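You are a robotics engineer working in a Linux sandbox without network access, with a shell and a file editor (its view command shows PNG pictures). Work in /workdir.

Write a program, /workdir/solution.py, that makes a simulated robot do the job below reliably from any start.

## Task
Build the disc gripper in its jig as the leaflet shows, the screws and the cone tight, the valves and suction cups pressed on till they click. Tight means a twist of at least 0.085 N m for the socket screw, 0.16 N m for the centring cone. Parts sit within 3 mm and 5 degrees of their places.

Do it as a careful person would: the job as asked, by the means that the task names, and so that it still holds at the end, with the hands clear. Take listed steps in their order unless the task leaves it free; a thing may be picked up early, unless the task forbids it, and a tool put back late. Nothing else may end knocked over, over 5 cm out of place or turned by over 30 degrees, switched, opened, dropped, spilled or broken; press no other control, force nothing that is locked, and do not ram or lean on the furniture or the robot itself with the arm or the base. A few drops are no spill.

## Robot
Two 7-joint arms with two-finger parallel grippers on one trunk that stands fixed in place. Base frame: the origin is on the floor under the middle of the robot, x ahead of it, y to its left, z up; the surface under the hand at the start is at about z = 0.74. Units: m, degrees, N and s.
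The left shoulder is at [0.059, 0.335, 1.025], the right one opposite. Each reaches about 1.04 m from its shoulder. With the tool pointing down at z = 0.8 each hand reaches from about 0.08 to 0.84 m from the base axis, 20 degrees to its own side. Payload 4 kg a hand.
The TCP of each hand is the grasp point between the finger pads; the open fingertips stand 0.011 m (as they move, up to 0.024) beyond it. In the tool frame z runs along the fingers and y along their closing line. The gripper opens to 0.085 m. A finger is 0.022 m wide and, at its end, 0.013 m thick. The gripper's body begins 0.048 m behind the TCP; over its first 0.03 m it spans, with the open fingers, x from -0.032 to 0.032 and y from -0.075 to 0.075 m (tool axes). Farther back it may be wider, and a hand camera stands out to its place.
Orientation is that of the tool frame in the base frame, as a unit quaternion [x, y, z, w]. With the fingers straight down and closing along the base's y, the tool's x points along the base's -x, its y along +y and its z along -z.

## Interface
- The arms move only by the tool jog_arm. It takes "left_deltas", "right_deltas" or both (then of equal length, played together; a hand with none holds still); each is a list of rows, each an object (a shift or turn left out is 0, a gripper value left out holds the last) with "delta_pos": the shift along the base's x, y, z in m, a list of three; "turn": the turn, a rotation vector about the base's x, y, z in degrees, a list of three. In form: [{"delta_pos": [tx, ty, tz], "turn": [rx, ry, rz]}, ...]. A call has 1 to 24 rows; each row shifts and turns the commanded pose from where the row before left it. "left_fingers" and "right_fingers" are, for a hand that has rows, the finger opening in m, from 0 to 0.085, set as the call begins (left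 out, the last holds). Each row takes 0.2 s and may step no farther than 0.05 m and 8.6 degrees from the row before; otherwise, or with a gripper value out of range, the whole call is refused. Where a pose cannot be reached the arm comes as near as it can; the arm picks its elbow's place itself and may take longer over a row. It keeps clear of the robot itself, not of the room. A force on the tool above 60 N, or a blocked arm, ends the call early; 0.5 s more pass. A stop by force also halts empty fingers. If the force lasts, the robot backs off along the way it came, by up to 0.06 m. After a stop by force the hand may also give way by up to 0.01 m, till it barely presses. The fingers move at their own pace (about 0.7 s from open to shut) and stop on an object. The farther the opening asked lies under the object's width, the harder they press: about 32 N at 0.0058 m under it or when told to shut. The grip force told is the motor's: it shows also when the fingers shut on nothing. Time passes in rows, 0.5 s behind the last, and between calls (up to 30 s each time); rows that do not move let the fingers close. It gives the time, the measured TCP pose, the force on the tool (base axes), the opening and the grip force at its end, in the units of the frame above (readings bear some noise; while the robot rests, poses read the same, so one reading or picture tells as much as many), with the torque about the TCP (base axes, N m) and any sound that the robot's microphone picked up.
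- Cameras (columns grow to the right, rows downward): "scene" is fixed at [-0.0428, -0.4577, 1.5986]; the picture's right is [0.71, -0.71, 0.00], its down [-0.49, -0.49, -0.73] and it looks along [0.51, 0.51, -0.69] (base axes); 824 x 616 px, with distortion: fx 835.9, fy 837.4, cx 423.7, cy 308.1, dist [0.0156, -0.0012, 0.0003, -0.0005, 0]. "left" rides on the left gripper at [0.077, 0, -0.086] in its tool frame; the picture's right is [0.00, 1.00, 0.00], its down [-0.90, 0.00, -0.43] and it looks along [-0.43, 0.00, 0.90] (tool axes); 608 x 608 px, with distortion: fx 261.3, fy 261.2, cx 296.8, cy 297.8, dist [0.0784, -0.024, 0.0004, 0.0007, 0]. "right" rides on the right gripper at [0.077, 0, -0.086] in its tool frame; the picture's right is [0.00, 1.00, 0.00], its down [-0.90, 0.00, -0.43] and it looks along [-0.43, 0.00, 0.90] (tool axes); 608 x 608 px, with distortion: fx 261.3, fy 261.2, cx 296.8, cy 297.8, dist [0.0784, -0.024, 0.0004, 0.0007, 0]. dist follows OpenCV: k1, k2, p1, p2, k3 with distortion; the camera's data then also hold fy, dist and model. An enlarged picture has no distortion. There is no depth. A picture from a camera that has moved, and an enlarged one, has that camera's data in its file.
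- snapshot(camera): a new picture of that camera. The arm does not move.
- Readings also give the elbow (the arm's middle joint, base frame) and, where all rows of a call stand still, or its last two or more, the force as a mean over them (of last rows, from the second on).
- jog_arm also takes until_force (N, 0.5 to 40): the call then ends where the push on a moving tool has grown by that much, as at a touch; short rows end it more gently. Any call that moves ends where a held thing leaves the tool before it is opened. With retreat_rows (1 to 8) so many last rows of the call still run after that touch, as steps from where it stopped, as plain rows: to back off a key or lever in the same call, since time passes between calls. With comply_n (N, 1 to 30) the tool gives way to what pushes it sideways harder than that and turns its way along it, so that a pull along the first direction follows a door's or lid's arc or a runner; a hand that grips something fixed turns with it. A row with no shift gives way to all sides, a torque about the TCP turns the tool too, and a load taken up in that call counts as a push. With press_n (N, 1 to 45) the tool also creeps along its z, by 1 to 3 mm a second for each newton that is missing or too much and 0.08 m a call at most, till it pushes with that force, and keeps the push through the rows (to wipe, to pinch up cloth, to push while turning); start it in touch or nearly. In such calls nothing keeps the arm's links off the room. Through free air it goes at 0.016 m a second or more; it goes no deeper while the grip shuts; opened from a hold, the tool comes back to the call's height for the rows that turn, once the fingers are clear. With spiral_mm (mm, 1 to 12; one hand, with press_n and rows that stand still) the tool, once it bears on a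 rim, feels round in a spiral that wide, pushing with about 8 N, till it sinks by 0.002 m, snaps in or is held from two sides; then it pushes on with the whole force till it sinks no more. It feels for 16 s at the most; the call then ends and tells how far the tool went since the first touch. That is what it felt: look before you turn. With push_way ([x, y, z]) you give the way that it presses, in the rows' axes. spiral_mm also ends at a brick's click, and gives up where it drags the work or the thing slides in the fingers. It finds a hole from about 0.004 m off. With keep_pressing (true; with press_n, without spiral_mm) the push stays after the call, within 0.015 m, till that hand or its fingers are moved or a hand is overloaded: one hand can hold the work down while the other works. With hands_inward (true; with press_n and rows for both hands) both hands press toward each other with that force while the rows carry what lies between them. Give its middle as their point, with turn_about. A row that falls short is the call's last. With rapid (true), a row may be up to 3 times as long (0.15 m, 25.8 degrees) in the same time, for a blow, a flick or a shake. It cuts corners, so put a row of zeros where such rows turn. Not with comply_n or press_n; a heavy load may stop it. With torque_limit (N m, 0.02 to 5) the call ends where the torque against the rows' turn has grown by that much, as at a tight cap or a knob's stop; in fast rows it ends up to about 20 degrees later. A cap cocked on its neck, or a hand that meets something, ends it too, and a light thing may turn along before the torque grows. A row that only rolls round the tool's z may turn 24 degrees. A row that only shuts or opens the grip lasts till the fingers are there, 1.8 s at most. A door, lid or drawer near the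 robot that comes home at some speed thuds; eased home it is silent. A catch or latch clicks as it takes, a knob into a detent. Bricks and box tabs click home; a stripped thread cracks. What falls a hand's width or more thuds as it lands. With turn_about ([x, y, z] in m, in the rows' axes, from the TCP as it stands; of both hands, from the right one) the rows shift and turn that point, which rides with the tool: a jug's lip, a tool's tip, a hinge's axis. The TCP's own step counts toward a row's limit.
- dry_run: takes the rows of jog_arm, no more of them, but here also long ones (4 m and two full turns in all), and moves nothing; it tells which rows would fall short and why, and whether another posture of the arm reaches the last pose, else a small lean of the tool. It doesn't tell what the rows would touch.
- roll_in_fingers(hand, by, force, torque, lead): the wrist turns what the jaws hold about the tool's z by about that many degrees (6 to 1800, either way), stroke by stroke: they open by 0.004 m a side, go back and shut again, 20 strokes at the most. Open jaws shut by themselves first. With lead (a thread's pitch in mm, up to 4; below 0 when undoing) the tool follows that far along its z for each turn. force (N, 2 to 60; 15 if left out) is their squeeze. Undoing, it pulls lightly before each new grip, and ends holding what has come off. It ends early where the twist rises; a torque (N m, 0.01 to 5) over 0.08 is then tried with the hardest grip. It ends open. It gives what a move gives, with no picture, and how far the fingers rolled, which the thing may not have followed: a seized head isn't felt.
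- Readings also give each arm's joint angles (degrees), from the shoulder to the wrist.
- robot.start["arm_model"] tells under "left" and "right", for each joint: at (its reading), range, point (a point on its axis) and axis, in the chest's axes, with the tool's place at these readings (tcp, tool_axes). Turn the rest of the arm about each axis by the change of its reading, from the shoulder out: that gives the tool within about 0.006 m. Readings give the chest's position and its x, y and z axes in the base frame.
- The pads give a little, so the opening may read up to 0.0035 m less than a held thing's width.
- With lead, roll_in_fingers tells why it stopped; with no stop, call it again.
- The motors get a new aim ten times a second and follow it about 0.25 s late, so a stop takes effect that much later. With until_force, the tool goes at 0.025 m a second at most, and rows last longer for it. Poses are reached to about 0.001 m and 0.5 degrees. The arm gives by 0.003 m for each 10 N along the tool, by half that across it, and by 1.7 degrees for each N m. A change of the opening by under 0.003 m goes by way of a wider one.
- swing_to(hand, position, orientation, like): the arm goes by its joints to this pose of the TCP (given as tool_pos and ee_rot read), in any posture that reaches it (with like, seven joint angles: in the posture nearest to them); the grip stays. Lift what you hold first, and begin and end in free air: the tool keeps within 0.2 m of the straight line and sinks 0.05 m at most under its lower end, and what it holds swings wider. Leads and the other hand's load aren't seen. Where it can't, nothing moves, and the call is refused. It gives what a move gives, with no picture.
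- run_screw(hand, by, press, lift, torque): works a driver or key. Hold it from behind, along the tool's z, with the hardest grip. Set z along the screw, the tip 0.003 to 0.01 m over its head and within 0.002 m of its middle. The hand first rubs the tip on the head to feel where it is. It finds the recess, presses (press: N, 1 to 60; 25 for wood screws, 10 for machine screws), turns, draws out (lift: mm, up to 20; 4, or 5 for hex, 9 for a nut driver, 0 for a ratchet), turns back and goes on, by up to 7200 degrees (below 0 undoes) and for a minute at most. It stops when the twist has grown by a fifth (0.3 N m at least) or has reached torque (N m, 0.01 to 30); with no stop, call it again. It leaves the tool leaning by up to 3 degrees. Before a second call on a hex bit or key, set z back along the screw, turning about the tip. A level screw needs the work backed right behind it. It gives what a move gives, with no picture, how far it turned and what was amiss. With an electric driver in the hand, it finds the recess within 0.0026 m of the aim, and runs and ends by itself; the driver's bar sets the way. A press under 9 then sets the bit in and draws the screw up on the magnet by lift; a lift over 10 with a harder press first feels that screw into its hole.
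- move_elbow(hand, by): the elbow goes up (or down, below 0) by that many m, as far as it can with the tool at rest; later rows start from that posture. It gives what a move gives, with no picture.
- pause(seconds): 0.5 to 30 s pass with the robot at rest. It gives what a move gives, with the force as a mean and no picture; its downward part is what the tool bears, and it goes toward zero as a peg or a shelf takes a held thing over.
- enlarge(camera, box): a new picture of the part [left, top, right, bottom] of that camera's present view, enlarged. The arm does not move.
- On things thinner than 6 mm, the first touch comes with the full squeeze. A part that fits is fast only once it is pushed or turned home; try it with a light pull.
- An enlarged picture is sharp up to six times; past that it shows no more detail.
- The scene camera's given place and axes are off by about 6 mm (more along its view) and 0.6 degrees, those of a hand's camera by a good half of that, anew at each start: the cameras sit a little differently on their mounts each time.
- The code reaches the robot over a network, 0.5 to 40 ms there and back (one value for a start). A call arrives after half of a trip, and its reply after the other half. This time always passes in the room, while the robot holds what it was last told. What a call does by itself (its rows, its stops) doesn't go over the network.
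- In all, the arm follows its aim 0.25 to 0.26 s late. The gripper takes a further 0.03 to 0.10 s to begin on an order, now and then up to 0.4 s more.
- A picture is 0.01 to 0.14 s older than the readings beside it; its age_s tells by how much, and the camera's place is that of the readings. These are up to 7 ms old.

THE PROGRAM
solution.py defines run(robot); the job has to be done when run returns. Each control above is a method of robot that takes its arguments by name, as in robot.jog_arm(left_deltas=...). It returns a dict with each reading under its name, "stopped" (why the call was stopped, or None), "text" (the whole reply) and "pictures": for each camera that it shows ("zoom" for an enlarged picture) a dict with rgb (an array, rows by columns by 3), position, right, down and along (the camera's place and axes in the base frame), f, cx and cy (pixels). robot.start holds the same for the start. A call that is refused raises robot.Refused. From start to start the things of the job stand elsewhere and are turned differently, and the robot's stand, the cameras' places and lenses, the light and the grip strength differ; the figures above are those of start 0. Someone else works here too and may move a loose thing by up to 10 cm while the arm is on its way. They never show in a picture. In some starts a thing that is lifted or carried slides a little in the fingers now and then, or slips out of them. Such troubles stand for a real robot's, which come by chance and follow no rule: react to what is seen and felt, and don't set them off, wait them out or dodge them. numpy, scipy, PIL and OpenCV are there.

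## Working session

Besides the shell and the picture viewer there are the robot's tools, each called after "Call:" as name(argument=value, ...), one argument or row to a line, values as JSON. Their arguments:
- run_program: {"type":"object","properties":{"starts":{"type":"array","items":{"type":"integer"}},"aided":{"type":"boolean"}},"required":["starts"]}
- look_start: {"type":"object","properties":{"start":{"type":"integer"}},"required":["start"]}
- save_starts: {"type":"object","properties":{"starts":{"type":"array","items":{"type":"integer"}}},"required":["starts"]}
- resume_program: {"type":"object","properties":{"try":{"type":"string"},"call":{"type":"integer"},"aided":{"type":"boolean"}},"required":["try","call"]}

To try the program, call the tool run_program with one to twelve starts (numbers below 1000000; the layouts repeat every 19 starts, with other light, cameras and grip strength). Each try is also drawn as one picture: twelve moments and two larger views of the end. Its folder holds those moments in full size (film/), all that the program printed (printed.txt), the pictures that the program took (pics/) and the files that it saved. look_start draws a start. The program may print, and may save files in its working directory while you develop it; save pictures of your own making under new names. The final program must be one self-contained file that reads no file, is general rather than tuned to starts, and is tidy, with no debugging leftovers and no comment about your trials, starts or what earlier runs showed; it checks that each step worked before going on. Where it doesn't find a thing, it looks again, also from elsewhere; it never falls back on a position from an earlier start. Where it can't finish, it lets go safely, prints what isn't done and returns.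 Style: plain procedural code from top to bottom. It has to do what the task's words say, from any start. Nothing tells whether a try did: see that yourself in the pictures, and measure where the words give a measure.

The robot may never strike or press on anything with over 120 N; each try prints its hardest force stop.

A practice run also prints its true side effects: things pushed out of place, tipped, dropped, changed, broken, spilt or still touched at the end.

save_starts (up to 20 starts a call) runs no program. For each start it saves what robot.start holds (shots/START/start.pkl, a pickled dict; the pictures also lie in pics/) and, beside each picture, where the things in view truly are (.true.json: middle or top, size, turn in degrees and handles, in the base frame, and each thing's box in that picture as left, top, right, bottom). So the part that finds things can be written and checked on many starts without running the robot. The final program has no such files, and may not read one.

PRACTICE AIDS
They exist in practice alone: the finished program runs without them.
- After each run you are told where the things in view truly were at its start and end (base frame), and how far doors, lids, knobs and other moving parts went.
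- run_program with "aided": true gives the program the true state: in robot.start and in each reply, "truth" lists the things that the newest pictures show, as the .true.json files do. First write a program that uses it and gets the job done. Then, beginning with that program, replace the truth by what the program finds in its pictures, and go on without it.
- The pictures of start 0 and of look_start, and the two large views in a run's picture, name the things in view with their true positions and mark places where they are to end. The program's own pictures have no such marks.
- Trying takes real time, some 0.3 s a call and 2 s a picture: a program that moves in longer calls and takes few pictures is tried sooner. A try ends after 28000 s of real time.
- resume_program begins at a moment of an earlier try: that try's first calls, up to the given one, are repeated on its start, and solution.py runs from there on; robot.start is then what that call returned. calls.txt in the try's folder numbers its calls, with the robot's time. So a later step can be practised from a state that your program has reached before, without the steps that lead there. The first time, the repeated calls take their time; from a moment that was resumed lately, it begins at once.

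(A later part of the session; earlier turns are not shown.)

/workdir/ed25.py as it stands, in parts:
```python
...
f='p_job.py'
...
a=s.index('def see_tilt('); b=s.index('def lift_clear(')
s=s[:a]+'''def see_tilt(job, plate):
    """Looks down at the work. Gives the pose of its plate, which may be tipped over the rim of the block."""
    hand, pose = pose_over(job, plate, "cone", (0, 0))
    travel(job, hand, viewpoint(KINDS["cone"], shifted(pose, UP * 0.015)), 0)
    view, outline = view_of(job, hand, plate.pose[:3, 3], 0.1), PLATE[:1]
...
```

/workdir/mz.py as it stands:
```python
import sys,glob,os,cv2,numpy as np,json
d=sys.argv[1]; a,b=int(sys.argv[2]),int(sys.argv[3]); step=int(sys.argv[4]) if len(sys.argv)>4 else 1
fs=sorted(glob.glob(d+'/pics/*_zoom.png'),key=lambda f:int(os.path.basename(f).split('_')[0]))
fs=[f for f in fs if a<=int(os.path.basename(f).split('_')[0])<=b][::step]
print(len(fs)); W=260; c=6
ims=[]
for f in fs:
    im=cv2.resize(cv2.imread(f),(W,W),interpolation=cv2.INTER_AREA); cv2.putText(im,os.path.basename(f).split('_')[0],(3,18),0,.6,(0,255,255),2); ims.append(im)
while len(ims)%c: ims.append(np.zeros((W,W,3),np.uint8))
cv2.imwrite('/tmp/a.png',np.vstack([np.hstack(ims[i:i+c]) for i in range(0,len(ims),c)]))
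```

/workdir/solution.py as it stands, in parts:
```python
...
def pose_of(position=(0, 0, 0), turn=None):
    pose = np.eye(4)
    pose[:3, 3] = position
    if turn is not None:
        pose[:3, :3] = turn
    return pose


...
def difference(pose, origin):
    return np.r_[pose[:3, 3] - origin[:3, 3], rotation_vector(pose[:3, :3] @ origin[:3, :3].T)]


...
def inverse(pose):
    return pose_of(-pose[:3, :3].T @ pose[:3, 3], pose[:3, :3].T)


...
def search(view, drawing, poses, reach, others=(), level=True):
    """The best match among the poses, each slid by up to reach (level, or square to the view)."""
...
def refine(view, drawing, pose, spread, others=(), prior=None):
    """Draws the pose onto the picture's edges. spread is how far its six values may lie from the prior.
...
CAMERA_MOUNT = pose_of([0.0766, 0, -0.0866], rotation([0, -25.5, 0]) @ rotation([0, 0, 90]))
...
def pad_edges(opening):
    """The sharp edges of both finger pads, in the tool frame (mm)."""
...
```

View /tmp/a.png

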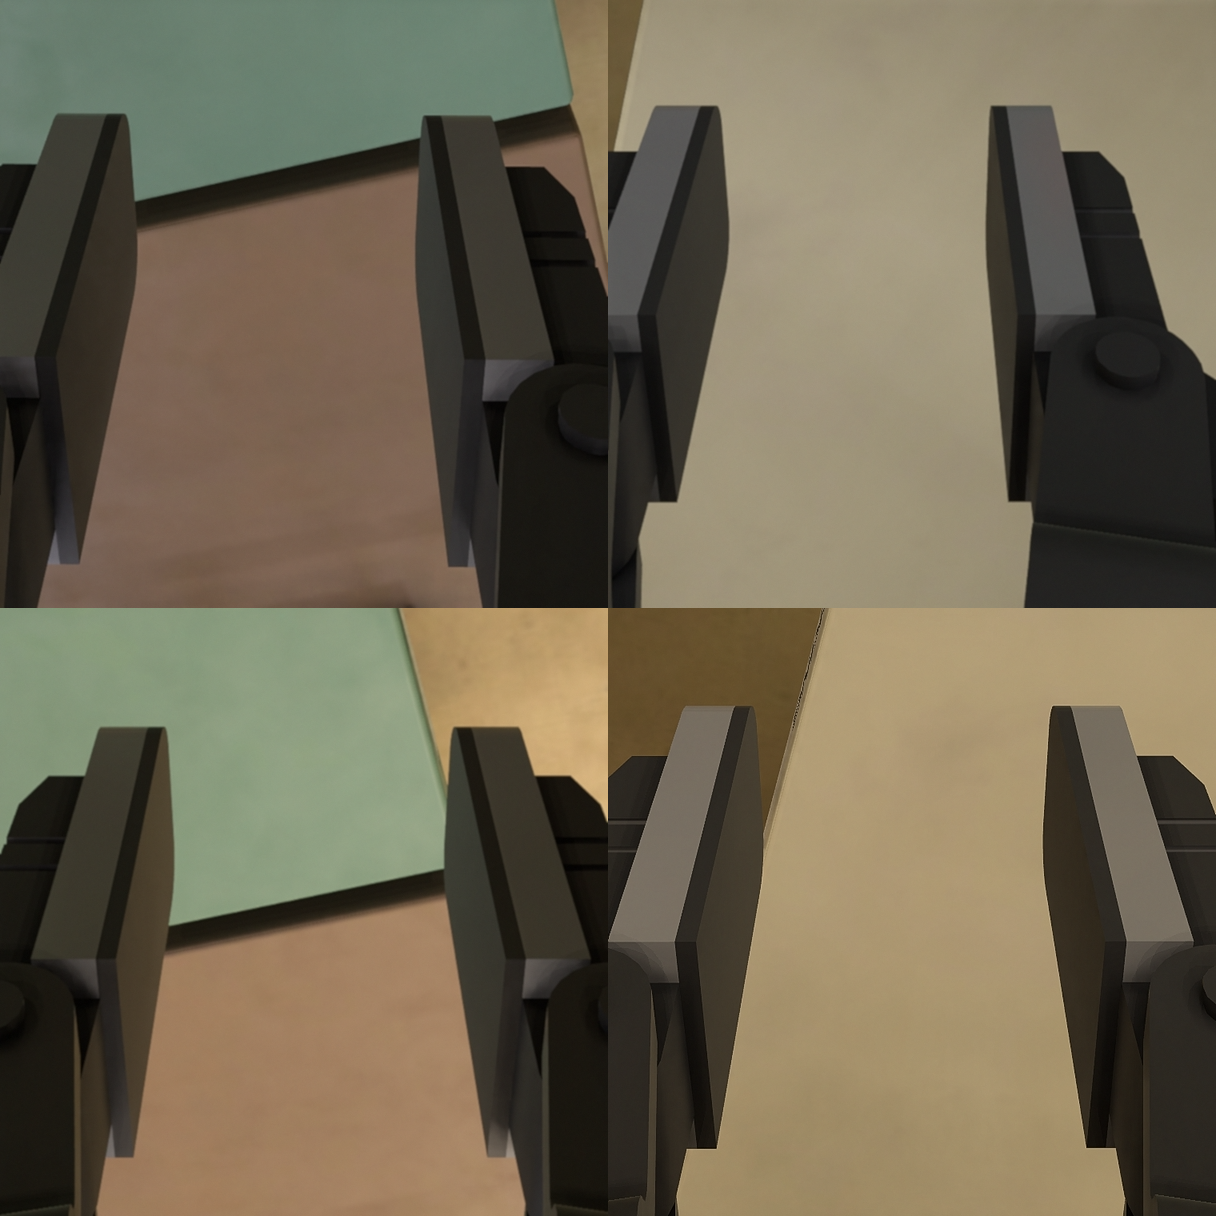

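```bash
cd /workdir && cat > c1.py <<'E'
import sys,glob,json,os,cv2,numpy as np
from multiprocessing import Pool
import solution as S
np.set_printoptions(precision=2,suppress=True,linewidth=200)
def load(f):
    j=json.load(open(f.replace('.png','.json')))
    return {"rgb":cv2.imread(f)[...,::-1].copy(),"f":j['f'],"centre":np.array([j['cx'],j['cy']]),"pose":S.CAMERA_MOUNT}
def one(f):
    view=load(f)
    pads=S.pad_edges(30.26)
    depths=[S.pose_of(S.CAMERA_MOUNT[:3,2]*d*S.MM) for d in range(-12,13)]
    first=S.search(view,pads,depths,0.009,level=False)
    seen,share=S.refine(view,pads,first,[0.003]*3+[0.5]*3)
    m=S.inverse(seen)@S.CAMERA_MOUNT
    return f,share,S.difference(m,S.CAMERA_MOUNT)*[1e3,1e3,1e3,1,1,1],first[:3,3]*1e3,view['f']
if __name__=='__main__':
    fs=[f for r in sys.argv[1:] for d in sorted(glob.glob(f'runs/{r}_*')) for f in sorted(glob.glob(d+'/pics/00[37]_zoom.png'))]
    with Pool(8) as p:
        for r in p.map(one,fs): print(r[0][5:],round(r[1],2),r[2],r[3],r[4])
E
nproc; time python3 c1.py 046
```

```text
2
046_start131/pics/003_zoom.png 0.98 [-0.03  3.16 -0.41 -0.   -0.15 -0.19] [-0.86 -3.25  1.81] 1200.6
046_start131/pics/007_zoom.png 0.98 [ 2.4  -0.21 -2.56 -0.17 -0.38 -0.15] [-2.09 -0.41  3.44] 1200.6
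046_start132/pics/003_zoom.png 0.97 [ 4.03  2.33  0.01  0.24 -0.06  0.08] [-3.8  -1.63  0.4 ] 1200.6
046_start132/pics/007_zoom.png 0.97 [ 2.19 -2.87 -3.88  0.56  0.21  0.2 ] [-2.52  4.07  4.34] 1200.6
046_start133/pics/003_zoom.png 0.97 [-3.81  0.59  0.16  0.05 -0.28 -0.23] [ 3.37 -0.81  0.5 ] 1200.6
046_start133/pics/007_zoom.png 0.95 [ 2.07 -2.85 -7.08 -0.18  0.08 -0.34] [-3.51  2.03  8.3 ] 1200.6
046_start134/pics/003_zoom.png 0.97 [ 0.97  0.41  1.74 -0.2  -0.26 -0.4 ] [-1.1  -1.22 -0.53] 1200.6
046_start134/pics/007_zoom.png 0.99 [-5.28 -1.48  6.4   0.09 -0.13  0.09] [ 5.28  2.03 -6.35] 1200.6
046_start135/pics/007_zoom.png 0.96 [-0.75  0.81 -0.8   0.02 -0.32 -0.33] [ 1.04 -1.22  1.6 ] 1200.6
046_start136/pics/003_zoom.png 0.98 [-3.31 -0.85  6.44 -0.5   0.1   0.04] [ 3.01  0.   -6.32] 1200.6
046_start136/pics/007_zoom.png 0.99 [ 4.26 -1.06 -5.17 -0.23 -0.46 -0.1 ] [-2.95  0.81  5.24] 1200.6
046_start137/pics/003_zoom.png 0.97 [-1.75  3.74  4.47  0.37 -0.25 -0.11] [ 1.72 -3.25 -3.61] 1200.6
046_start137/pics/007_zoom.png 0.54 [  6.26   5.07 -10.6   -0.28   0.11  -0.41] [-4.24 -5.69  7.95] 1200.6
046_start138/pics/003_zoom.png 0.97 [ 0.44 -0.37  0.65 -0.01  0.01  0.02] [-0.37  0.41 -0.18] 1200.6
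046_start138/pics/007_zoom.png 0.99 [-3.8   0.55  3.53 -0.24 -0.02 -0.11] [ 3.19 -1.22 -2.91] 1200.6
046_start139/pics/003_zoom.png 0.97 [-3.9  -0.25  0.02 -0.21 -0.05  0.05] [ 3.   -0.    0.32] 1200.6
046_start139/pics/007_zoom.png 0.97 [ 0.27 -0.04  0.11 -0.39  0.31  0.24] [-1.16 -0.41  0.55] 1200.6
046_start140/pics/003_zoom.png 0.97 [ 2.16 -0.66  2.73 -0.04 -0.14 -0.05] [-2.14  0.41 -2.13] 1200.6
046_start140/pics/007_zoom.png 0.98 [1.08 1.72 3.35 0.09 0.12 0.3 ] [-2.14 -1.22 -2.13] 1200.6
046_start141/pics/003_zoom.png 0.98 [ 1.89  2.41  2.21 -0.04  0.15 -0.24] [-2.2  -2.44 -1.05] 1200.6
046_start141/pics/007_zoom.png 0.98 [ 0.6  -1.67  5.53 -0.03 -0.08 -0.2 ] [-0.48  1.22 -4.66] 1200.6
046_start142/pics/003_zoom.png 0.98 [ 1.96  1.41  5.18  0.01  0.06 -0.11] [-1.64 -1.63 -4.11] 1200.6
046_start142/pics/007_zoom.png 0.99 [-4.02 -2.69  4.85  0.19  0.02 -0.02] [ 4.48  3.25 -5.62] 1200.6
real	0m4.724s
user	0m7.735s
sys	0m0.598s
```

```bash
cd /workdir && sed -e 's/range(-12,13)/range(-25,26)/; s/depths,0.009/depths,0.014/' c1.py > c2.py && time python3 c2.py 046 | cut -c1-120; python3 mz.py runs/046_start138 100 330
```

```text
046_start131/pics/003_zoom.png 0.98 [-0.03  3.16 -0.41 -0.   -0.15 -0.19] [-1.29 -3.02  2.71] 1200.6
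046_start131/pics/007_zoom.png 0.98 [ 2.4  -0.18 -2.57 -0.17 -0.38 -0.14] [-2.54 -0.43  4.33] 1200.6
046_start132/pics/003_zoom.png 0.97 [ 4.04  2.33  0.01  0.24 -0.06  0.08] [-4.45 -1.73  2.31] 1200.6
046_start132/pics/007_zoom.png 0.97 [ 2.18 -2.87 -3.89  0.56  0.21  0.2 ] [-2.11  3.46  3.42] 1200.6
046_start133/pics/003_zoom.png 0.97 [-3.81  0.59  0.16  0.05 -0.28 -0.23] [ 3.59 -0.43 -0.5 ] 1200.6
046_start133/pics/007_zoom.png 0.95 [ 2.07 -2.85 -7.08 -0.18  0.08 -0.34] [-3.48  1.73  8.31] 1200.6
046_start134/pics/003_zoom.png 0.97 [ 0.97  0.41  1.74 -0.2  -0.26 -0.4 ] [-0.78 -0.86 -0.37] 1200.6
046_start134/pics/007_zoom.png 0.99 [-5.28 -1.48  6.4   0.09 -0.13  0.1 ] [ 5.    1.73 -6.48] 1200.6
046_start135/pics/007_zoom.png 0.96 [-0.75  0.82 -0.8   0.02 -0.32 -0.33] [ 1.56 -0.43  0.74] 1200.6
046_start136/pics/003_zoom.png 0.98 [-3.31 -0.85  6.44 -0.5   0.1   0.04] [ 2.58  0.   -5.42] 1200.6
046_start136/pics/007_zoom.png 0.99 [ 4.27 -1.06 -5.16 -0.23 -0.46 -0.1 ] [-3.4   0.86  6.13] 1200.6
046_start137/pics/003_zoom.png 0.97 [-1.75  3.74  4.47  0.37 -0.25 -0.11] [ 0.47 -3.02 -1.99] 1200.6
046_start137/pics/007_zoom.png 0.45 [ 2.69  4.44 -6.59 -0.24  0.18 -0.13] [-3.87 -5.18  8.12] 1200.6
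046_start138/pics/003_zoom.png 0.97 [ 0.44 -0.37  0.65 -0.01  0.01  0.02] [-0.39  0.   -0.19] 1200.6
046_start138/pics/007_zoom.png 0.99 [-3.8   0.55  3.53 -0.24 -0.02 -0.11] [ 3.71 -0.43 -3.77] 1200.6
046_start139/pics/003_zoom.png 0.97 [-3.9  -0.25  0.02 -0.21 -0.05  0.05] [ 2.77 -0.    0.21] 1200.6
046_start139/pics/007_zoom.png 0.97 [ 0.27 -0.04  0.11 -0.39  0.31  0.24] [-1.21 -0.43  0.53] 1200.6
046_start140/pics/003_zoom.png 0.97 [ 2.16 -0.66  2.73 -0.04 -0.14 -0.05] [-1.91  0.43 -2.02] 1200.6
046_start140/pics/007_zoom.png 0.98 [1.08 1.72 3.35 0.09 0.12 0.3 ] [-1.91 -0.86 -2.02] 1200.6
046_start141/pics/003_zoom.png 0.98 [ 1.89  2.41  2.21 -0.04  0.15 -0.24] [-1.95 -2.16 -0.93] 1200.6
046_start141/pics/007_zoom.png 0.98 [ 0.6  -1.67  5.53 -0.03 -0.08 -0.2 ] [ 0.2   1.73 -5.44] 1200.6
046_start142/pics/003_zoom.png 0.98 [ 1.96  1.41  5.18  0.01  0.06 -0.11] [-1.87 -1.3  -3.11] 1200.6
046_start142/pics/007_zoom.png 0.99 [-4.02 -2.69  4.85  0.19  0.02 -0.02] [ 3.75  3.02 -4.86] 1200.6
48
real	0m8.312s
user	0m15.127s
sys	0m0.559s
```

View /tmp/a.png

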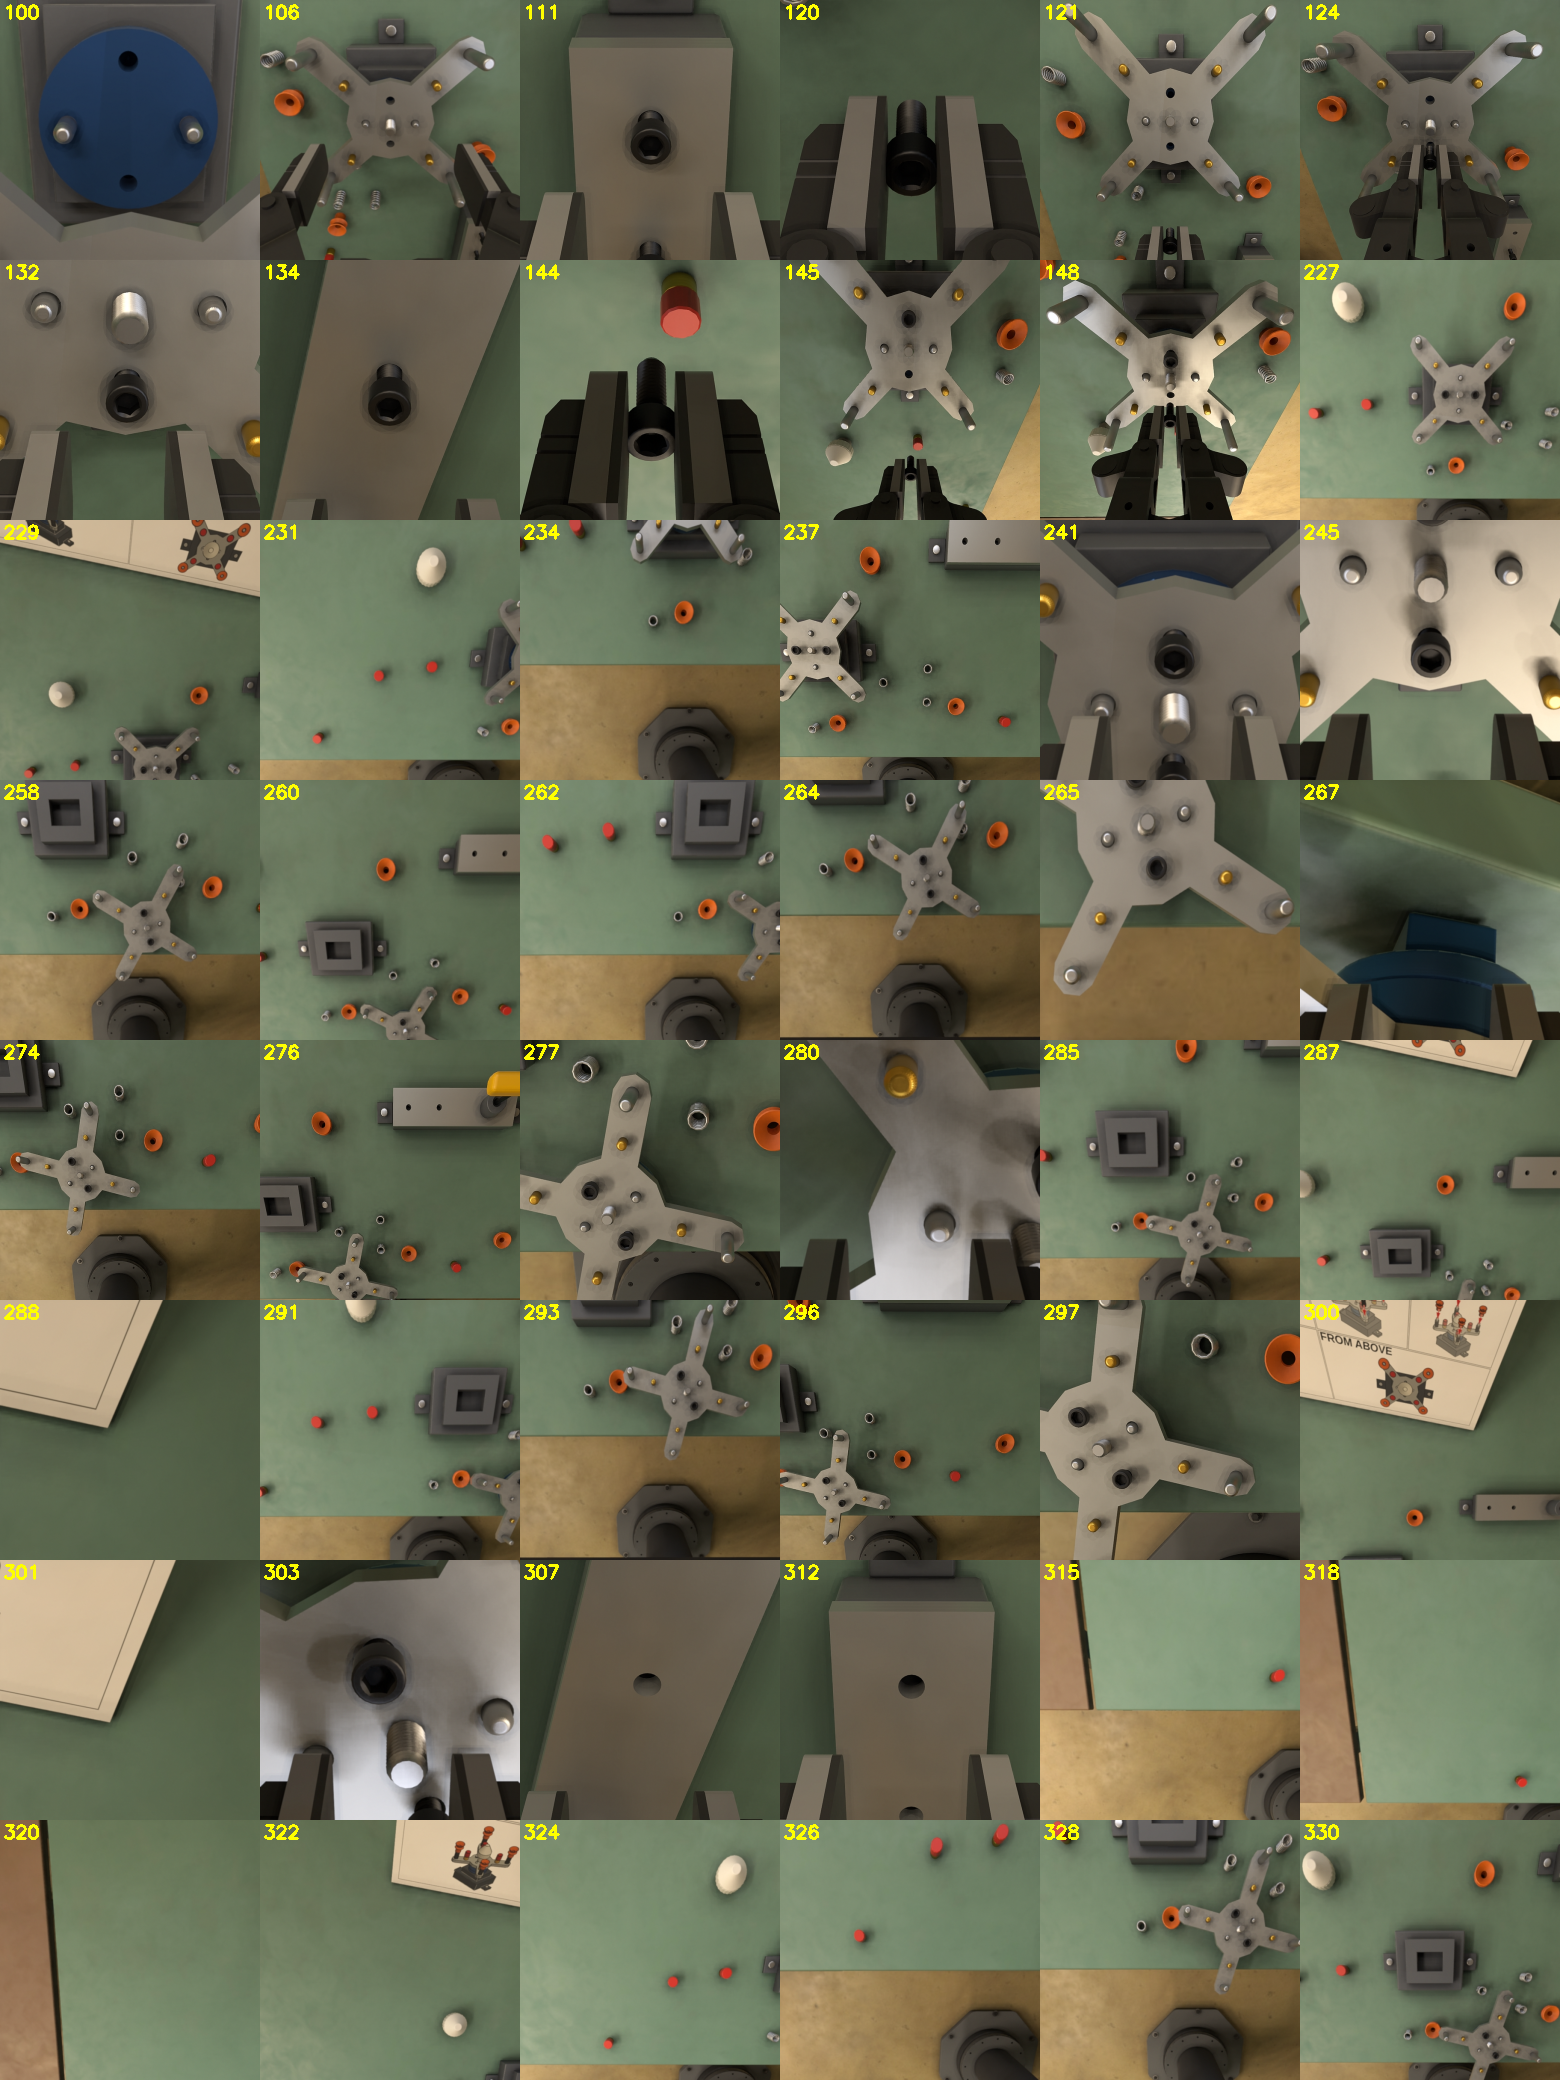

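```bash
cd /workdir && python3 - <<'E'
calls=[l.split() for l in open('runs/046_start138/calls.txt')]
t=[float(c[1]) for c in calls]
print(' '.join(f"{c[0]}:{c[3][0]}{t[i]-t[i-1]:.1f}" for i,c in enumerate(calls) if 100<i<250))
import cv2,numpy as np
ims=[cv2.imread(f'runs/046_start138/pics/{n}_zoom.png') for n in ('120','144','148','132','241','245')]
cv2.imwrite('/tmp/a.png',np.vstack([np.hstack(ims[:3]),np.hstack(ims[3:])]))
E
ls runs/046_start138/film; cat x_state.py | head -40; cat runs/046_start138/pics/148_zoom.json;cat runs/046_start138/pics/145_zoom.json; cat runs/046_start138/pics/134_zoom.json;  cat runs/046_start138/pics/245_zoom.json
```

```text
102:j2.7 103:j17.3 104:j2.2 105:j1.7 106:e0.0 107:j4.3 108:e0.1 109:j1.0 110:j2.2 111:j2.2 112:j0.7 113:j1.9 114:j1.9 115:j7.1 116:j2.2 117:e0.0 118:e0.7 119:j6.6 120:e0.0 121:j6.8 122:j0.9 123:j1.7 124:j0.7 125:j0.9 126:j1.5 127:j0.7 128:j1.0 129:j1.3 130:j0.7 131:j0.9 132:j1.6 133:j0.7 134:j1.0 135:j1.6 136:j0.7 137:j1.0 138:j2.4 139:j1.3 140:j0.9 141:j2.5 142:j1.3 143:j0.9 144:j2.4 145:j1.3 146:j0.9 147:j2.3 148:j1.3 149:j1.0 150:j1.9 151:j0.9 152:j1.0 153:j2.2 154:j1.0 155:j1.0 156:j2.1 157:j0.9 158:j1.0 159:j2.4 160:j1.3 161:j0.9 162:j2.6 163:j1.3 164:j0.9 165:j2.5 166:j1.3 167:j0.9 168:j2.6 169:j1.4 170:j0.9 171:j2.2 172:j1.3 173:j1.0 174:j2.3 175:j0.9 176:j0.9 177:j2.4 178:j0.9 179:j0.9 180:j2.0 181:j1.0 182:j0.9 183:j2.0 184:j0.9 185:j0.9 186:j2.0 187:j1.0 188:j0.9 189:j1.6 190:j1.9 191:j5.5 192:j1.1 193:j3.9 194:e0.0 195:j2.5 196:e0.0 197:j2.6 198:e0.0 199:j2.5 200:e0.0 201:j4.4 202:j3.9 203:e0.0 204:j4.4 205:j5.4 206:j1.6 207:e0.0 208:j7.5 209:j1.2 210:e0.0 211:j0.9 212:j2.3 213:j2.5 214:j0.7 215:j1.9 216:j1.9 217:j5.7 218:j1.2 219:j1.7 220:j1.8 221:j5.1 222:e0.1 223:j2.0 224:e0.0 225:j2.6 226:e0.0 227:j2.4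 228:e0.0 229:e0.4 230:j8.3 231:e0.0 232:j2.0 233:j1.1 234:j1.9 235:j4.3 236:j4.0 237:e0.0 238:j2.3 239:e0.0 240:e0.4 241:j7.1 242:j4.1 243:e0.0 244:j1.7 245:j1.0 246:j2.0 247:j4.6 248:e0.0 249:j2.7 250:e0.0
00_0s.png
01_52s.png
02_106s.png
03_161s.png
04_233s.png
05_345s.png
06_483s.png
07_680s.png
08_936s.png
09_1096s.png
10_1279s.png
11_1422s.png
STATE=b'eJztnXtgzfX/x8/YxpeKr1TI7eurQiJFUXbeLoVapOTylds244zZZjZ3vkZiHBXOdJEYSSgt12Q7n7kU6Yu5JbdMy2V2LSURfuf92ed13rxPrfm1tw9nz8cfXR59ds7n83m8PpfzOasm+Cak17fojHPUs5fq1NYRGGb3HREUHu6w3x0ROyRqVKO+IZHRoY2GxIbHhAVFRweNcthv6xsdGhIZMSwmOjYkxjHbYffTl3TYy0T0L1hktiPQMtnR1ifYMcXxoqNeoE/HNT6BpV912Pztfv1jRkWF8p8qNaC5I35qwQKl7T4tHZ06dXr2igv9D4GWGEdwfJvz9SyWigcWRQWUy2Kp+oqmaSvaHx9decUptnO4c361xsLX7/X6pl/qnWYz7j6489cuwr/v+ukDi06zwLVnL+0bKXytyVkvfFYzk5XrdsdDK+cJ/87bnEy27Zd6rlcUvrL+xmfYlIS208NPCc/ftdfrZ9jTzfp8/sxt2W5fzlhv3/0jM+9vIrz+tpOz2KaY2VV8uwlfECKbxelvJPwY4+/Z6m2uLRb+HF+9X7LZ5S4Zi+duEV7f3Kgclsw3N1P4bP1tc9ho/rZ35Lj9AJ1c1uJRjvB8L7c/nst+3dMxuGIP4fXd3CuPrY22zcwZK7y+uQfyWEylSanbE3OkLvmMOuYP5O+306MjebkjebkjebkjebkjebkjebkjebkjebkjebkjebkjebkjebkjebkjebkjebkjebkjebnjtV1Ex347/8fx6Ehe7khe7khe7khe7khe7khe7khe7khe7khe7khe7khe7khe7khe7khe7khe7khe7khe7nhtF9ExrSl/n689OpKXO5KXO5KXO5KXO5KXO5KXO5KXO5KXO5KXO5KXO5KXO5KXO5KXO5KXO5KXO5KXO5KXO17bRXRsNZfv3688OpKXO5KXO5KXO5KXO5KXO5KXO5KXO5KXO5KXO5KXO5KXO5KXO5KXO5KXO5KXO5KXO5KXO17bRXRM8uHbuc2jI3m5I3m5I3m5I3m5I3m5I3m5I3m5I3m5I3m5I3m5I3m5I3m5I3m5I3m5I3m5I3m5I3m547VdRMfaNv5+X3p0JC93JC93JC93JC93JC93JC93JC93JC93JC93JC93JC93JC93JC93JC93JC93JC93JC93vLZLPqurb3gWe0O/bm5xd/y+rn9cQlvhqWPiltpJ0TbhqWPf/k8ee36G8NSxpi8PKTx1PKKvl/DUcS7PeFF46vgfvjtrZ7s9dazCN+tp4anjN3UO/zZ+kPDUMUF/PeGpYxfX3myxWnjqWKnUg1PuPig8dUxLfNo1ucJTx9da9zuRVifH7aljRz2c8NSxfBwfXOGp43a+m2cKTx2n8s1dmyN1yWfN9TnJYpZm/M+b3R3P6XMiPHVco8+J8NRxmD4nwlPHR1bOy1vypfDUMV/fbuGp4yc/8jfOdnvqOMT1rqyZ8NSxYZOyH1XvKTx1PJPGQwpPHZfq6ys8dRzIM24Tnjrer+9O4anjD8/PeDOiUo7bU8eFrq0NfFx46hikb4jw1LFW46OuI0Z46vid66yXsVh46vhuBN/ROVIX0TFKv25u9OhIXu5IXu5IXu5IXu5IXu5IXu5IXu5IXu5IXu5IXu5IXu5IXu5IXu5IXu5IXu5IXu5IXu54bZd89pz+glksXb9upro7ltOPd+Gp41f68S48dZyiH+/CU8d2/DRzWHjq6GvsV/LUcbPrqny0rvDUMY7xC6Tw1LHVMb5DhaeOl8cPSo6ZLTx1TKnJlxCeOo7htwNHhaeOT/DLcqkct6eO5/nl8X7hqeNaPraBwlPHWOPnyFPHR3nGBOGp409j+QYLTx2Tqvd0XcFypC6i44I0fr5N9uhIXu5IXu5IXu5IXu5IXu5IXu5IXu5IXu5IXu5IXu5IXu5IXu5IXu5IXu5IXu5IXu5IXu54bZd8Fqz/XBabMI/v3/XujrX141146nhMP96Fp47z9ONdeOrYi9+u5glPHavpb5Tt9tTxID+dtxCeOr7JT6t9hKeO3fjpbZLw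1LEyf9slwlPHvfpjEOGp40zX3dXSH4Wnjp1v4zc6OW5PHe/4iO9Q4anj/wIfj2/dT3jqOF1fL+Gp4zP8tm6p8NSxLL+92ik8dfySHy5nc6QuomO/Qfz91np0JC93JC93JC93JC93JC93JC93JC93JC93JC93JC93JC93JC93JC93JC93JC93JC93JC93vLZLPhuur5fr/PQ4v99Z5e7YVD/ehaeOZ/XjXXjq+Kl+vAtPHaOS+Qe5bLenjo301xOeOua49uaejsJTx+Vz+Qce4anjIP5x503hqWM9/rEjWXjqeErff8JTx8X8dO6f4/bUsT8/rT4oPHWswzf3eeGpYzp/2xjhqeN8fbuFp469W/APrsJTx+r8Y3qG8NTxEP+4XDZX6iI61tYvWEkeHcnLHcnLHcnLHcnLHcnLHcnLHcnLHcnLHcnLHcnLHcnLHcnLHcnLHcnLHcnLHcnLHcnLHa/tks+mGdttWcjfZ6m7Ywf9eBeeOpbRj3fhqeMX+vEuPHV8hd9uVMl2e+rYRg8hPHX0WcY/eAhPHTW+O6cITx3H8836SHjq2DKefyAXnjpeNPqQp47r+eOcajluTx1H8o9ZTHjq+Bj/uNNfeOr4M//YES88dVyl71fhqeNQfjrfIzx1fJjv5l+Fp465fHOr50pdRMfUJ/lxusijI3m5I3m5I3m5I3m5I3m5I3m5I3m5I3m5I3m5I3m5I3m5I3m5I3m5I3m5I3m5I3m5I3m547Vd8tl7+n51HUfL9b9wd+ylH+/CU8d79eNdeOp4UD/es92eOr7FHzc+JDx17MY3+wXhqeNd/OP4cOGp415+ezVXeOo4i9/mpApPHTvz240TwlPHCvrP5bg9ddyhP08Wnjra9efJwlPHZ/XnycJTx7L682ThqeNW/Xmy8NRxsv48WXjq+JT+PDnX7aljKf15cq7UJZ+t1ru5uqRwHe/uGK3PifDUsYk+J8JTxzx9TrLdnjqu4OPZWnjqGK5vn/DU8UH+WHe68NQxkz9eTRKeOn7IH3PuE546DuAfW38Tnjrepy+Q4/bUMUN/niw8dVyoP08Wnjr2058nC08dC54nC08dj+odhKeOBc+ThaeOPfXnybluTx0LnifnSl2u6qhTKcWjo+E9Ohreo6PhPToa3qOj4T06Gt6jo+E9Ohreo6PhPToa3qOj4T06Gt6jo+E9Ohreo6PhPToa3qOj4T06XtMl3/39kSVW78uo46vG90fkqSN9f0SeOpY2vj8iTx3p+yPy1HGCsf/IU0f6/og8dbxkfH9EnjrS90fkqSN9f0SeOtL3R+SpI31/RJ460vdH5KkjfX9EnjoWPE8Wnjr+aPxz8tSx4HlyrttTxwj9ebLw1LHgeXKu1OWqjlP0HezZ0fAeHQ3v0dHwHh0N79HR8B4dDe/R0fAeHQ3v0dHwHh0N79HR8B4dDe/R0fAeHQ3v0dHwHh0N79HR8B4dr+mSzxwxjmC7/8DoyNiI/g6bn60s/6VKWzn6lcpWPh17lHrVYatgLxXc5OrfpBz7h79JacktZQEAAAAAAAAAAAAAAADgvfj4+Ji9CuDWx3OIMFagAJ/iGwYMFXBTTMPgU4yvBW59ChmFvxwVjBEofqRbdAwZuIq/8QEOkwQUgEcK4I/xsfyNkw4eVYFCkKejyMPig+sg+DM8RsOn6KchjBUoOsZcFWFoMFfgz5Gn4zpOWAD8OfL9FaYK/G0wROCmB0MKAFAKHkOB4udvTRUGEgAAwK0OrmVAHZgucLOBmQQAAAAAAKD4wX02AAAAAMBND27ZAAAAAFwOAQAAAAAAAAAAAAAAAAAAAAAAAFCc/P1fRcB/lxQAAAAAAAAAAAAAAAAAAAAAAAAAAAAAAAAAAAAAAAAAAAAAAAAAAAAAAAAAAAAAAAAAAAAAAAAAAHAD8bH4cAr+a+v6n33oj8XOH729yxa8s7r3ADeYYosJbkYwV0AFmCugAswVUAHmCqgAcwVUgLkCKsBcARWYM1OYK2/HlLmyYK68neL4P9ZiroCMOUOFufJ2zJkpzJW3g7kCKsD9FVAB5gqoAHMFVGDOXKn6pVBws4DzFVAB5gqoAHMFVID7K6ACzBVQgQlDVTBZwKsx5Xyl7F8+BTcLuG8HSrCYcC3E984lghs+VxirkoAZY4W58n5MGCrMVUnAjMEye5uBcm78WFlwvioBmDFVmKsSgAmDhbkqAWCsgApMGCsMVgnAjLnCYHk/mCtQ7OB7Z6AGE2YKc1USuPGDhbnyesz4PRnMlfeDuQJqMGOoMFclABMGC2NVAsBcARWYMFWYK+/nxo+VBecr78eUscJceT+YK6ACzBVQAMYKqABjBVRgylxhsrweM+YKZyzvB3MFVGDKVGGuvB4z5grnK6/HnLHCXHk9pkwV5srrMWOu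cL7yfkyZKsyV12PGXOF85f2YMlWYK2/HjLHCXHk/mCugAlPmCvdXXo9Jc4XB8nIwV0AFmCugAswVUAHmCqgAcwVUgLkCKsBcARVgroAKMFdABZgroALMFVAB5gqoAHMFVIC5AirAXAEVYK6ACjBXQAWYK6ACi0n/A0KztxuoBXMFVIC5AirAXAEVYK6ACjBXQAWYK6ACM+YK/z967wfnK6ACU2YKc+X1mDFXFsyV14PrIFAB5gqowJShwlx5PZgroAJcB4EKMFdABZgroAJThgpz5fVgroAKMFdABZgroALMFVAB5gqoAHMFVIC5AirAXAEVYK6ACjBXQAX4fhCowJShwlx5PThfARVgroAKMFdABZgroALMFVAB5gqoAHMFVIC5AirAXAEVYK6ACkwZKsyV14O5AirAdRCoAHMFVGDKUGGuvB6cr4AKMFdABZgroALMFVAB5gqoAHMFVGDOTGGuvB2cr4AKTJkrnK+8HpyvgApwvgIquPFDhbkqCeB8BVRw44cKc1USwPkKqACfB4EKcL4CKsD5CqjAnKHCXHk7OF8BFWCugAowV0AFmCugAjxnACq48UOFuSoJlPTzleXmWRWvAnN11WqBYgNz9UfrB/4uJf3z4C2xkrcgOF8VaYXBdYK5ur41B0VDydz8ZZ2bJ9D/dwtA4VjMGK1bf66u2RrgiSm37d41V+6tAgJTzlc3TwOv3jgzKeH37Yq3s+Ri0v2V2ZtN3KDtLXmYdB28WXb1LbHVN+EqFWGdvfk6eOM3rYh4x1bcdGBXFYC5AirBBAEAAAAAAAAAAAAAAAAAAAAAAAAAAAAAAAAAAAAAAAAAAAAAAAAAAAAAAAAAAAAAAAAAAAAAAAAAAAAAAAAAAAAAAAAAAOCWIOGxygV/4YhxBNv9Y2xhEQOHOXo76tWz+w0PCh8e6rD52coGWiY7bOWmOF501Av0CfQN9H3VYasU33ZC0BVOHus3pPLoZqU2BHw6dINl44Px1uN3fbM+Ym466/BqzfdSy2xI2Wks17vv4dNLHx5r3Tru5emdlqWzgz+v58s7Z36Szr2zsbFcqa73ja284hQrfN3zGV/p+E4xjnq2+wpbzX3Gy17pmvLGu1unp5zZefeaao7RzonrGySN7JzB+uwNb3185/SA343lTv63e+bwCUHWZTUPvrVl7UE2MUlf3jqzeQ/unbuN5U60f3FMMa7mYeNl2blpXyXfvySlwpzkrcNTRlrLhp8/1H7LD+zMyMfu8K+zJOCIsdyjJ3fu7hsy0pq/cVuH5x45wtolpfDlnXlbd3DvXGss9y+/k6OvazXtflHhQTGFp49j8/JH+76jdW379jc9L+Vpu45qdc/UbK7dvq7i8LudGWxt+Q9rPXgpj+1oPOXbC67lqt6zodNDi8awrROqzHaec7AeK3qeXLlsjLau2sHq1TfW15JrtKuZ5lrZB95vXWfq6swirezUgpUNDo8MGVzoytr2+35RKmU0i5o8eP7uK3naAS2+wobdL7Et/14a0W9rBqu24e2vdvA9/0H4xfKpo1nqP5sl+TqD2YwLr81oWSeBXTm/JL3zrmDttf9O9Ts36yXWqeuI3eddy3cc3jzmw+Gnr2NlfUMiIwrfsSEXCqo1OmLZcNdji1Nyy63dPSN/oXXezOP/OD7pB9b3u+5Rj8cuDuhk1H140qZ1c5dNcwY+1+f2i/572N7Na/jyzq7Lv+Deuuq3guX6nL0w6vqmoHRIbFShq3rFWIUzFUunxAWvDvjX45f9d0c+at3W7qNH5vU8wXbY/1G1f/DqlEPGctVHdk9uP2Cks/1P7OTy5avYPR1rlHEt7+zZV/dWOgDs49uPv77jqkthq3nZeFlL56/vbPHa/oAtLd/pnf9+T+d3mX1CnC+eYl/VeXvmg6/tT6HDv3Vq3KkXWvSzZqyISG24cSuLbbCYL299p+047p0XjOUG+yRe32ra/YdFRbtOsIXu1DPGq9+VxPz6rZ6akr14RPWIZdHOGrXWNrvN/wS70PG/69t8PTVgvrFc/e6vrrk8b5J1874vpn98l8amN9SXt5aJ0b0z3liu5ych13myKnSn/mS87PtNpy57KXRzwJDOs156udkQ5727xq2/1y+dPfd7x1aRoZtT6GXveSB82xO1OzrvarXiuVXfxGnnms3ky1s7Hx7HvZVe73yX2uOuc0wHhRW+R/Pywo5d4i9d7sDg1fkdtPuyP/5x0fourMOhHlde+SKDXTlUPkjL7cD+nTC8J1+FuRW7bl4eW5/1qryrYucyc1h8sw3PtPm8i9bi5f+1y+lWX4t7cnvUZddyqRUX3Nvv06Kt6tS/3qOXjD2QcWxCX0ucFjDvWLuLibX6OeecDfyHb6MMdveI1R13xmnuo2lY3gpLu+mjnBV+PlKt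Tadk7Y45rfjy1sicT7i37jeW6/R81es8moILW82ZxsvGnZmZ2nXw9IBRZ0M/7mKZ7Cw7dUpqg2qZbGejE3Xv/8/0FApav9rlOvvWDLa+Pvdw3RGO97XG5Qfw5a2LLvzOvXOKsVznA31GFuNqZhsvu/0711UoLTGlYdX0j7csG+pM/OftNfJOn2Qh53KWNd+TGPCbsVz6A5OeX/hOsHVIx19HaWVXaoFfHuPLW5cHv8K986SxXPf9nYvzmk+L9263aFK5JUkp5/y3P/F+6w7WVn4frX0g8ySbFXyuyoQlSQGJxtv3mDP580Mhk5xjYo63rNojiUV+u4Yv75zzie6ttNxP+1Zd32rafaOD/uIqOqOXz3u/uF671fbN42pvDdOean1+/Ecj51tnbNxbte9bp1h23nbuWbXeBcs1PJ66fluFec6GDcNezknYrSU6B1RvETTfmdf9oq1q/XnWfecL1nVpmXkJRV3Xgqto6cGhowpd1T6O5gOPuF76VMyYb2YeGaFlddr2do0W1bRn0++bdWzsKVZz3Ztx7x0ZwVafDG7Il6uxeGqtCt0YSzyV2WTXB7u1M3OaDPvn+KqsQf11jVf1ZdrECj9qfFU77AsLPj66aBf8+KJ0L/yFxAsWdbl33tYp0grqN0/DQqJDRxS6L2+3t1qX3eSU9vu7swfPKn9S+23QK3nT7C20NUs23Zm5OYP5JoWNHlL+JPP/JuHYDtdy9+SfmXZ01Ri28pDvVueyNmxjbFiv3wJitBe2DFmQcSGaPVKjZvouvs8/+uqcz7wi3ump2JedZ7wZUWlS0p/8XD67MH5Qcszst4q6L23LC1vJQScWRj555Jg24bVS/b9MzdJGVH2m5Z1DH2V3x1Z48WvXLWi7UY7LS1OzWK+sT1+v5Fpum3PNmIMLRrCVux5PfzZpEYsO/eXeZhnDtGeO7ah3JTGMnTwxrfRR116s12STNmWBiXtR34mpnxfbXiz0rH6RzuoRpWrc7rsg5VLCxKF7dva1Tph27JGHsr5nlR/+blnr0gsCfjGWS2yX5jMnIczacKWWP3tDmraq8St8eeezW3dx76SL1JPfDr+u02Wo3c8WFNFf/6Q8jp88h4X1D3XYfcNDB8Q4+N8NjHAE+tjLDrNFxob3D43+gwOs9GR9k6p8VnNy1gufrWC1+J9q7mcDdAreyu43JDI2IqbQw9O3y8Qf3qjfQ2ua90HVRmnZmqPbSyveOXBYe9Fac1Old1exrJn/6XPBtYmHerSrYSvTRmvx/ZTnKw8N1vLvKdUz9eNQ7fy53pNPP9ObVWuxafUi1899/16TDQ3Sstmg9xaWeWXWaq0ou8TuGxU5rPCPNfVH9b1SdXmaVqtsKmt1IleL27wqsdy5gWzGhrl1f6+yn80/88LERi7fv1vTCh2Wp7GWbzVfcDp3KHst5ei/Eu75js049+/nno6M0cJW/nz2cMLLWqe5X+d87/ood2dI7ZV39ckrUjm7X//IWNeQ2Uq77sRDgsKDoh2zXWvXtuyjHz/x5ceW1szxqmu97WWjwkJiYqND+zvi7WUio0Ij+C17e7bq3Tucx95v5drWoOgYRye778DosMI/H1XoW6PuNx3z2IIh/vtHuy6YD59uetHfvp2lHaj13f3L2mhLfg6ulJw4WHulTPMJZ13bknb4mbID63Zg9oHdly86XVtbWHNj/czp21kD392fPvB0d+33zlMapnfM01LKNFh65IOEIm1zrGs8bWl2v+iwgTbXlu95lg+8bW+R51G7eh5thwrb3Fm3VXiuaY8RbG/17Kf6fZutre8x47hlzWHtfN9eX3fts4r1aT1px1Z+R3ikX+LE7WFsWf6yfc0rjWHly8SuGft4sHbpbEylnbujtZxZOx+LcP3cysvlrF2+zWZZ4XXi5j6xrkiTaDte2BpuefBl31muy36PNafCXJd9baRv1R3tx89KHju/xlJ+W9Dd8IcLltMmTBsaunfT7OSntlTrxW8LqvtlRua/vjb53kc6r1s+d1by7QXvrEUseKzxivY5RQpiO207w2fuzcos/ZfdTxfMnC033pbXnr1x59IGD3d9xJYfWNH2Y2EbsmpF5pCu1acnGx9ttTK9Kj96/weJyRbLhPfefCLUSf6D0QN3JWZMa3nVWnzW+NsB1qaX6h5ZvjyghX/Bzxn/PF/7MLbyivbH/+xkLk1WaGyj/wPRUrjF'
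{"position": [0.5684, 0.0416, 0.9233], "right": [-0.9999, 0.0103, -0.0016], "down": [0.007, 0.7836, 0.6212], "along": [0.0077, 0.6212, -0.7836], "f": 400.7, "cx": 307.6, "cy": 304.5, "age_s": 0.085}{"position": [0.5669, 0.0955, 0.9617], "right": [-1.0, -0.0003, -0.0006], "down": [-0.0006, 0.7994, 0.6008], "along": [0.0003, 0.6008, -0.7994], "f": 397.2, "cx": 308.9, "cy": 428.9, "age_s": 0.095}{"position": [0.6644, -0.0182, 0.913], "right": [0.9665, 0.2568, 0.0048], "down": [0.2006, -0.7664, 0.6102], "along": [0.1604, -0.5888, -0.7922], "f": 1593.1, "cx": 321.1, "cy": 411.5, "age_s": 0.084}{"position": [0.5673, 0.0644, 0.9709], "right": [-1.0, -0.0012, 0.0032], "down": [0.0002, 0.9033, 0.4291], "along": [-0.0033, 0.4291, -0.9033], "f": 1593.1, "cx": 302.7, "cy": 278.5, "age_s": 0.106}
```

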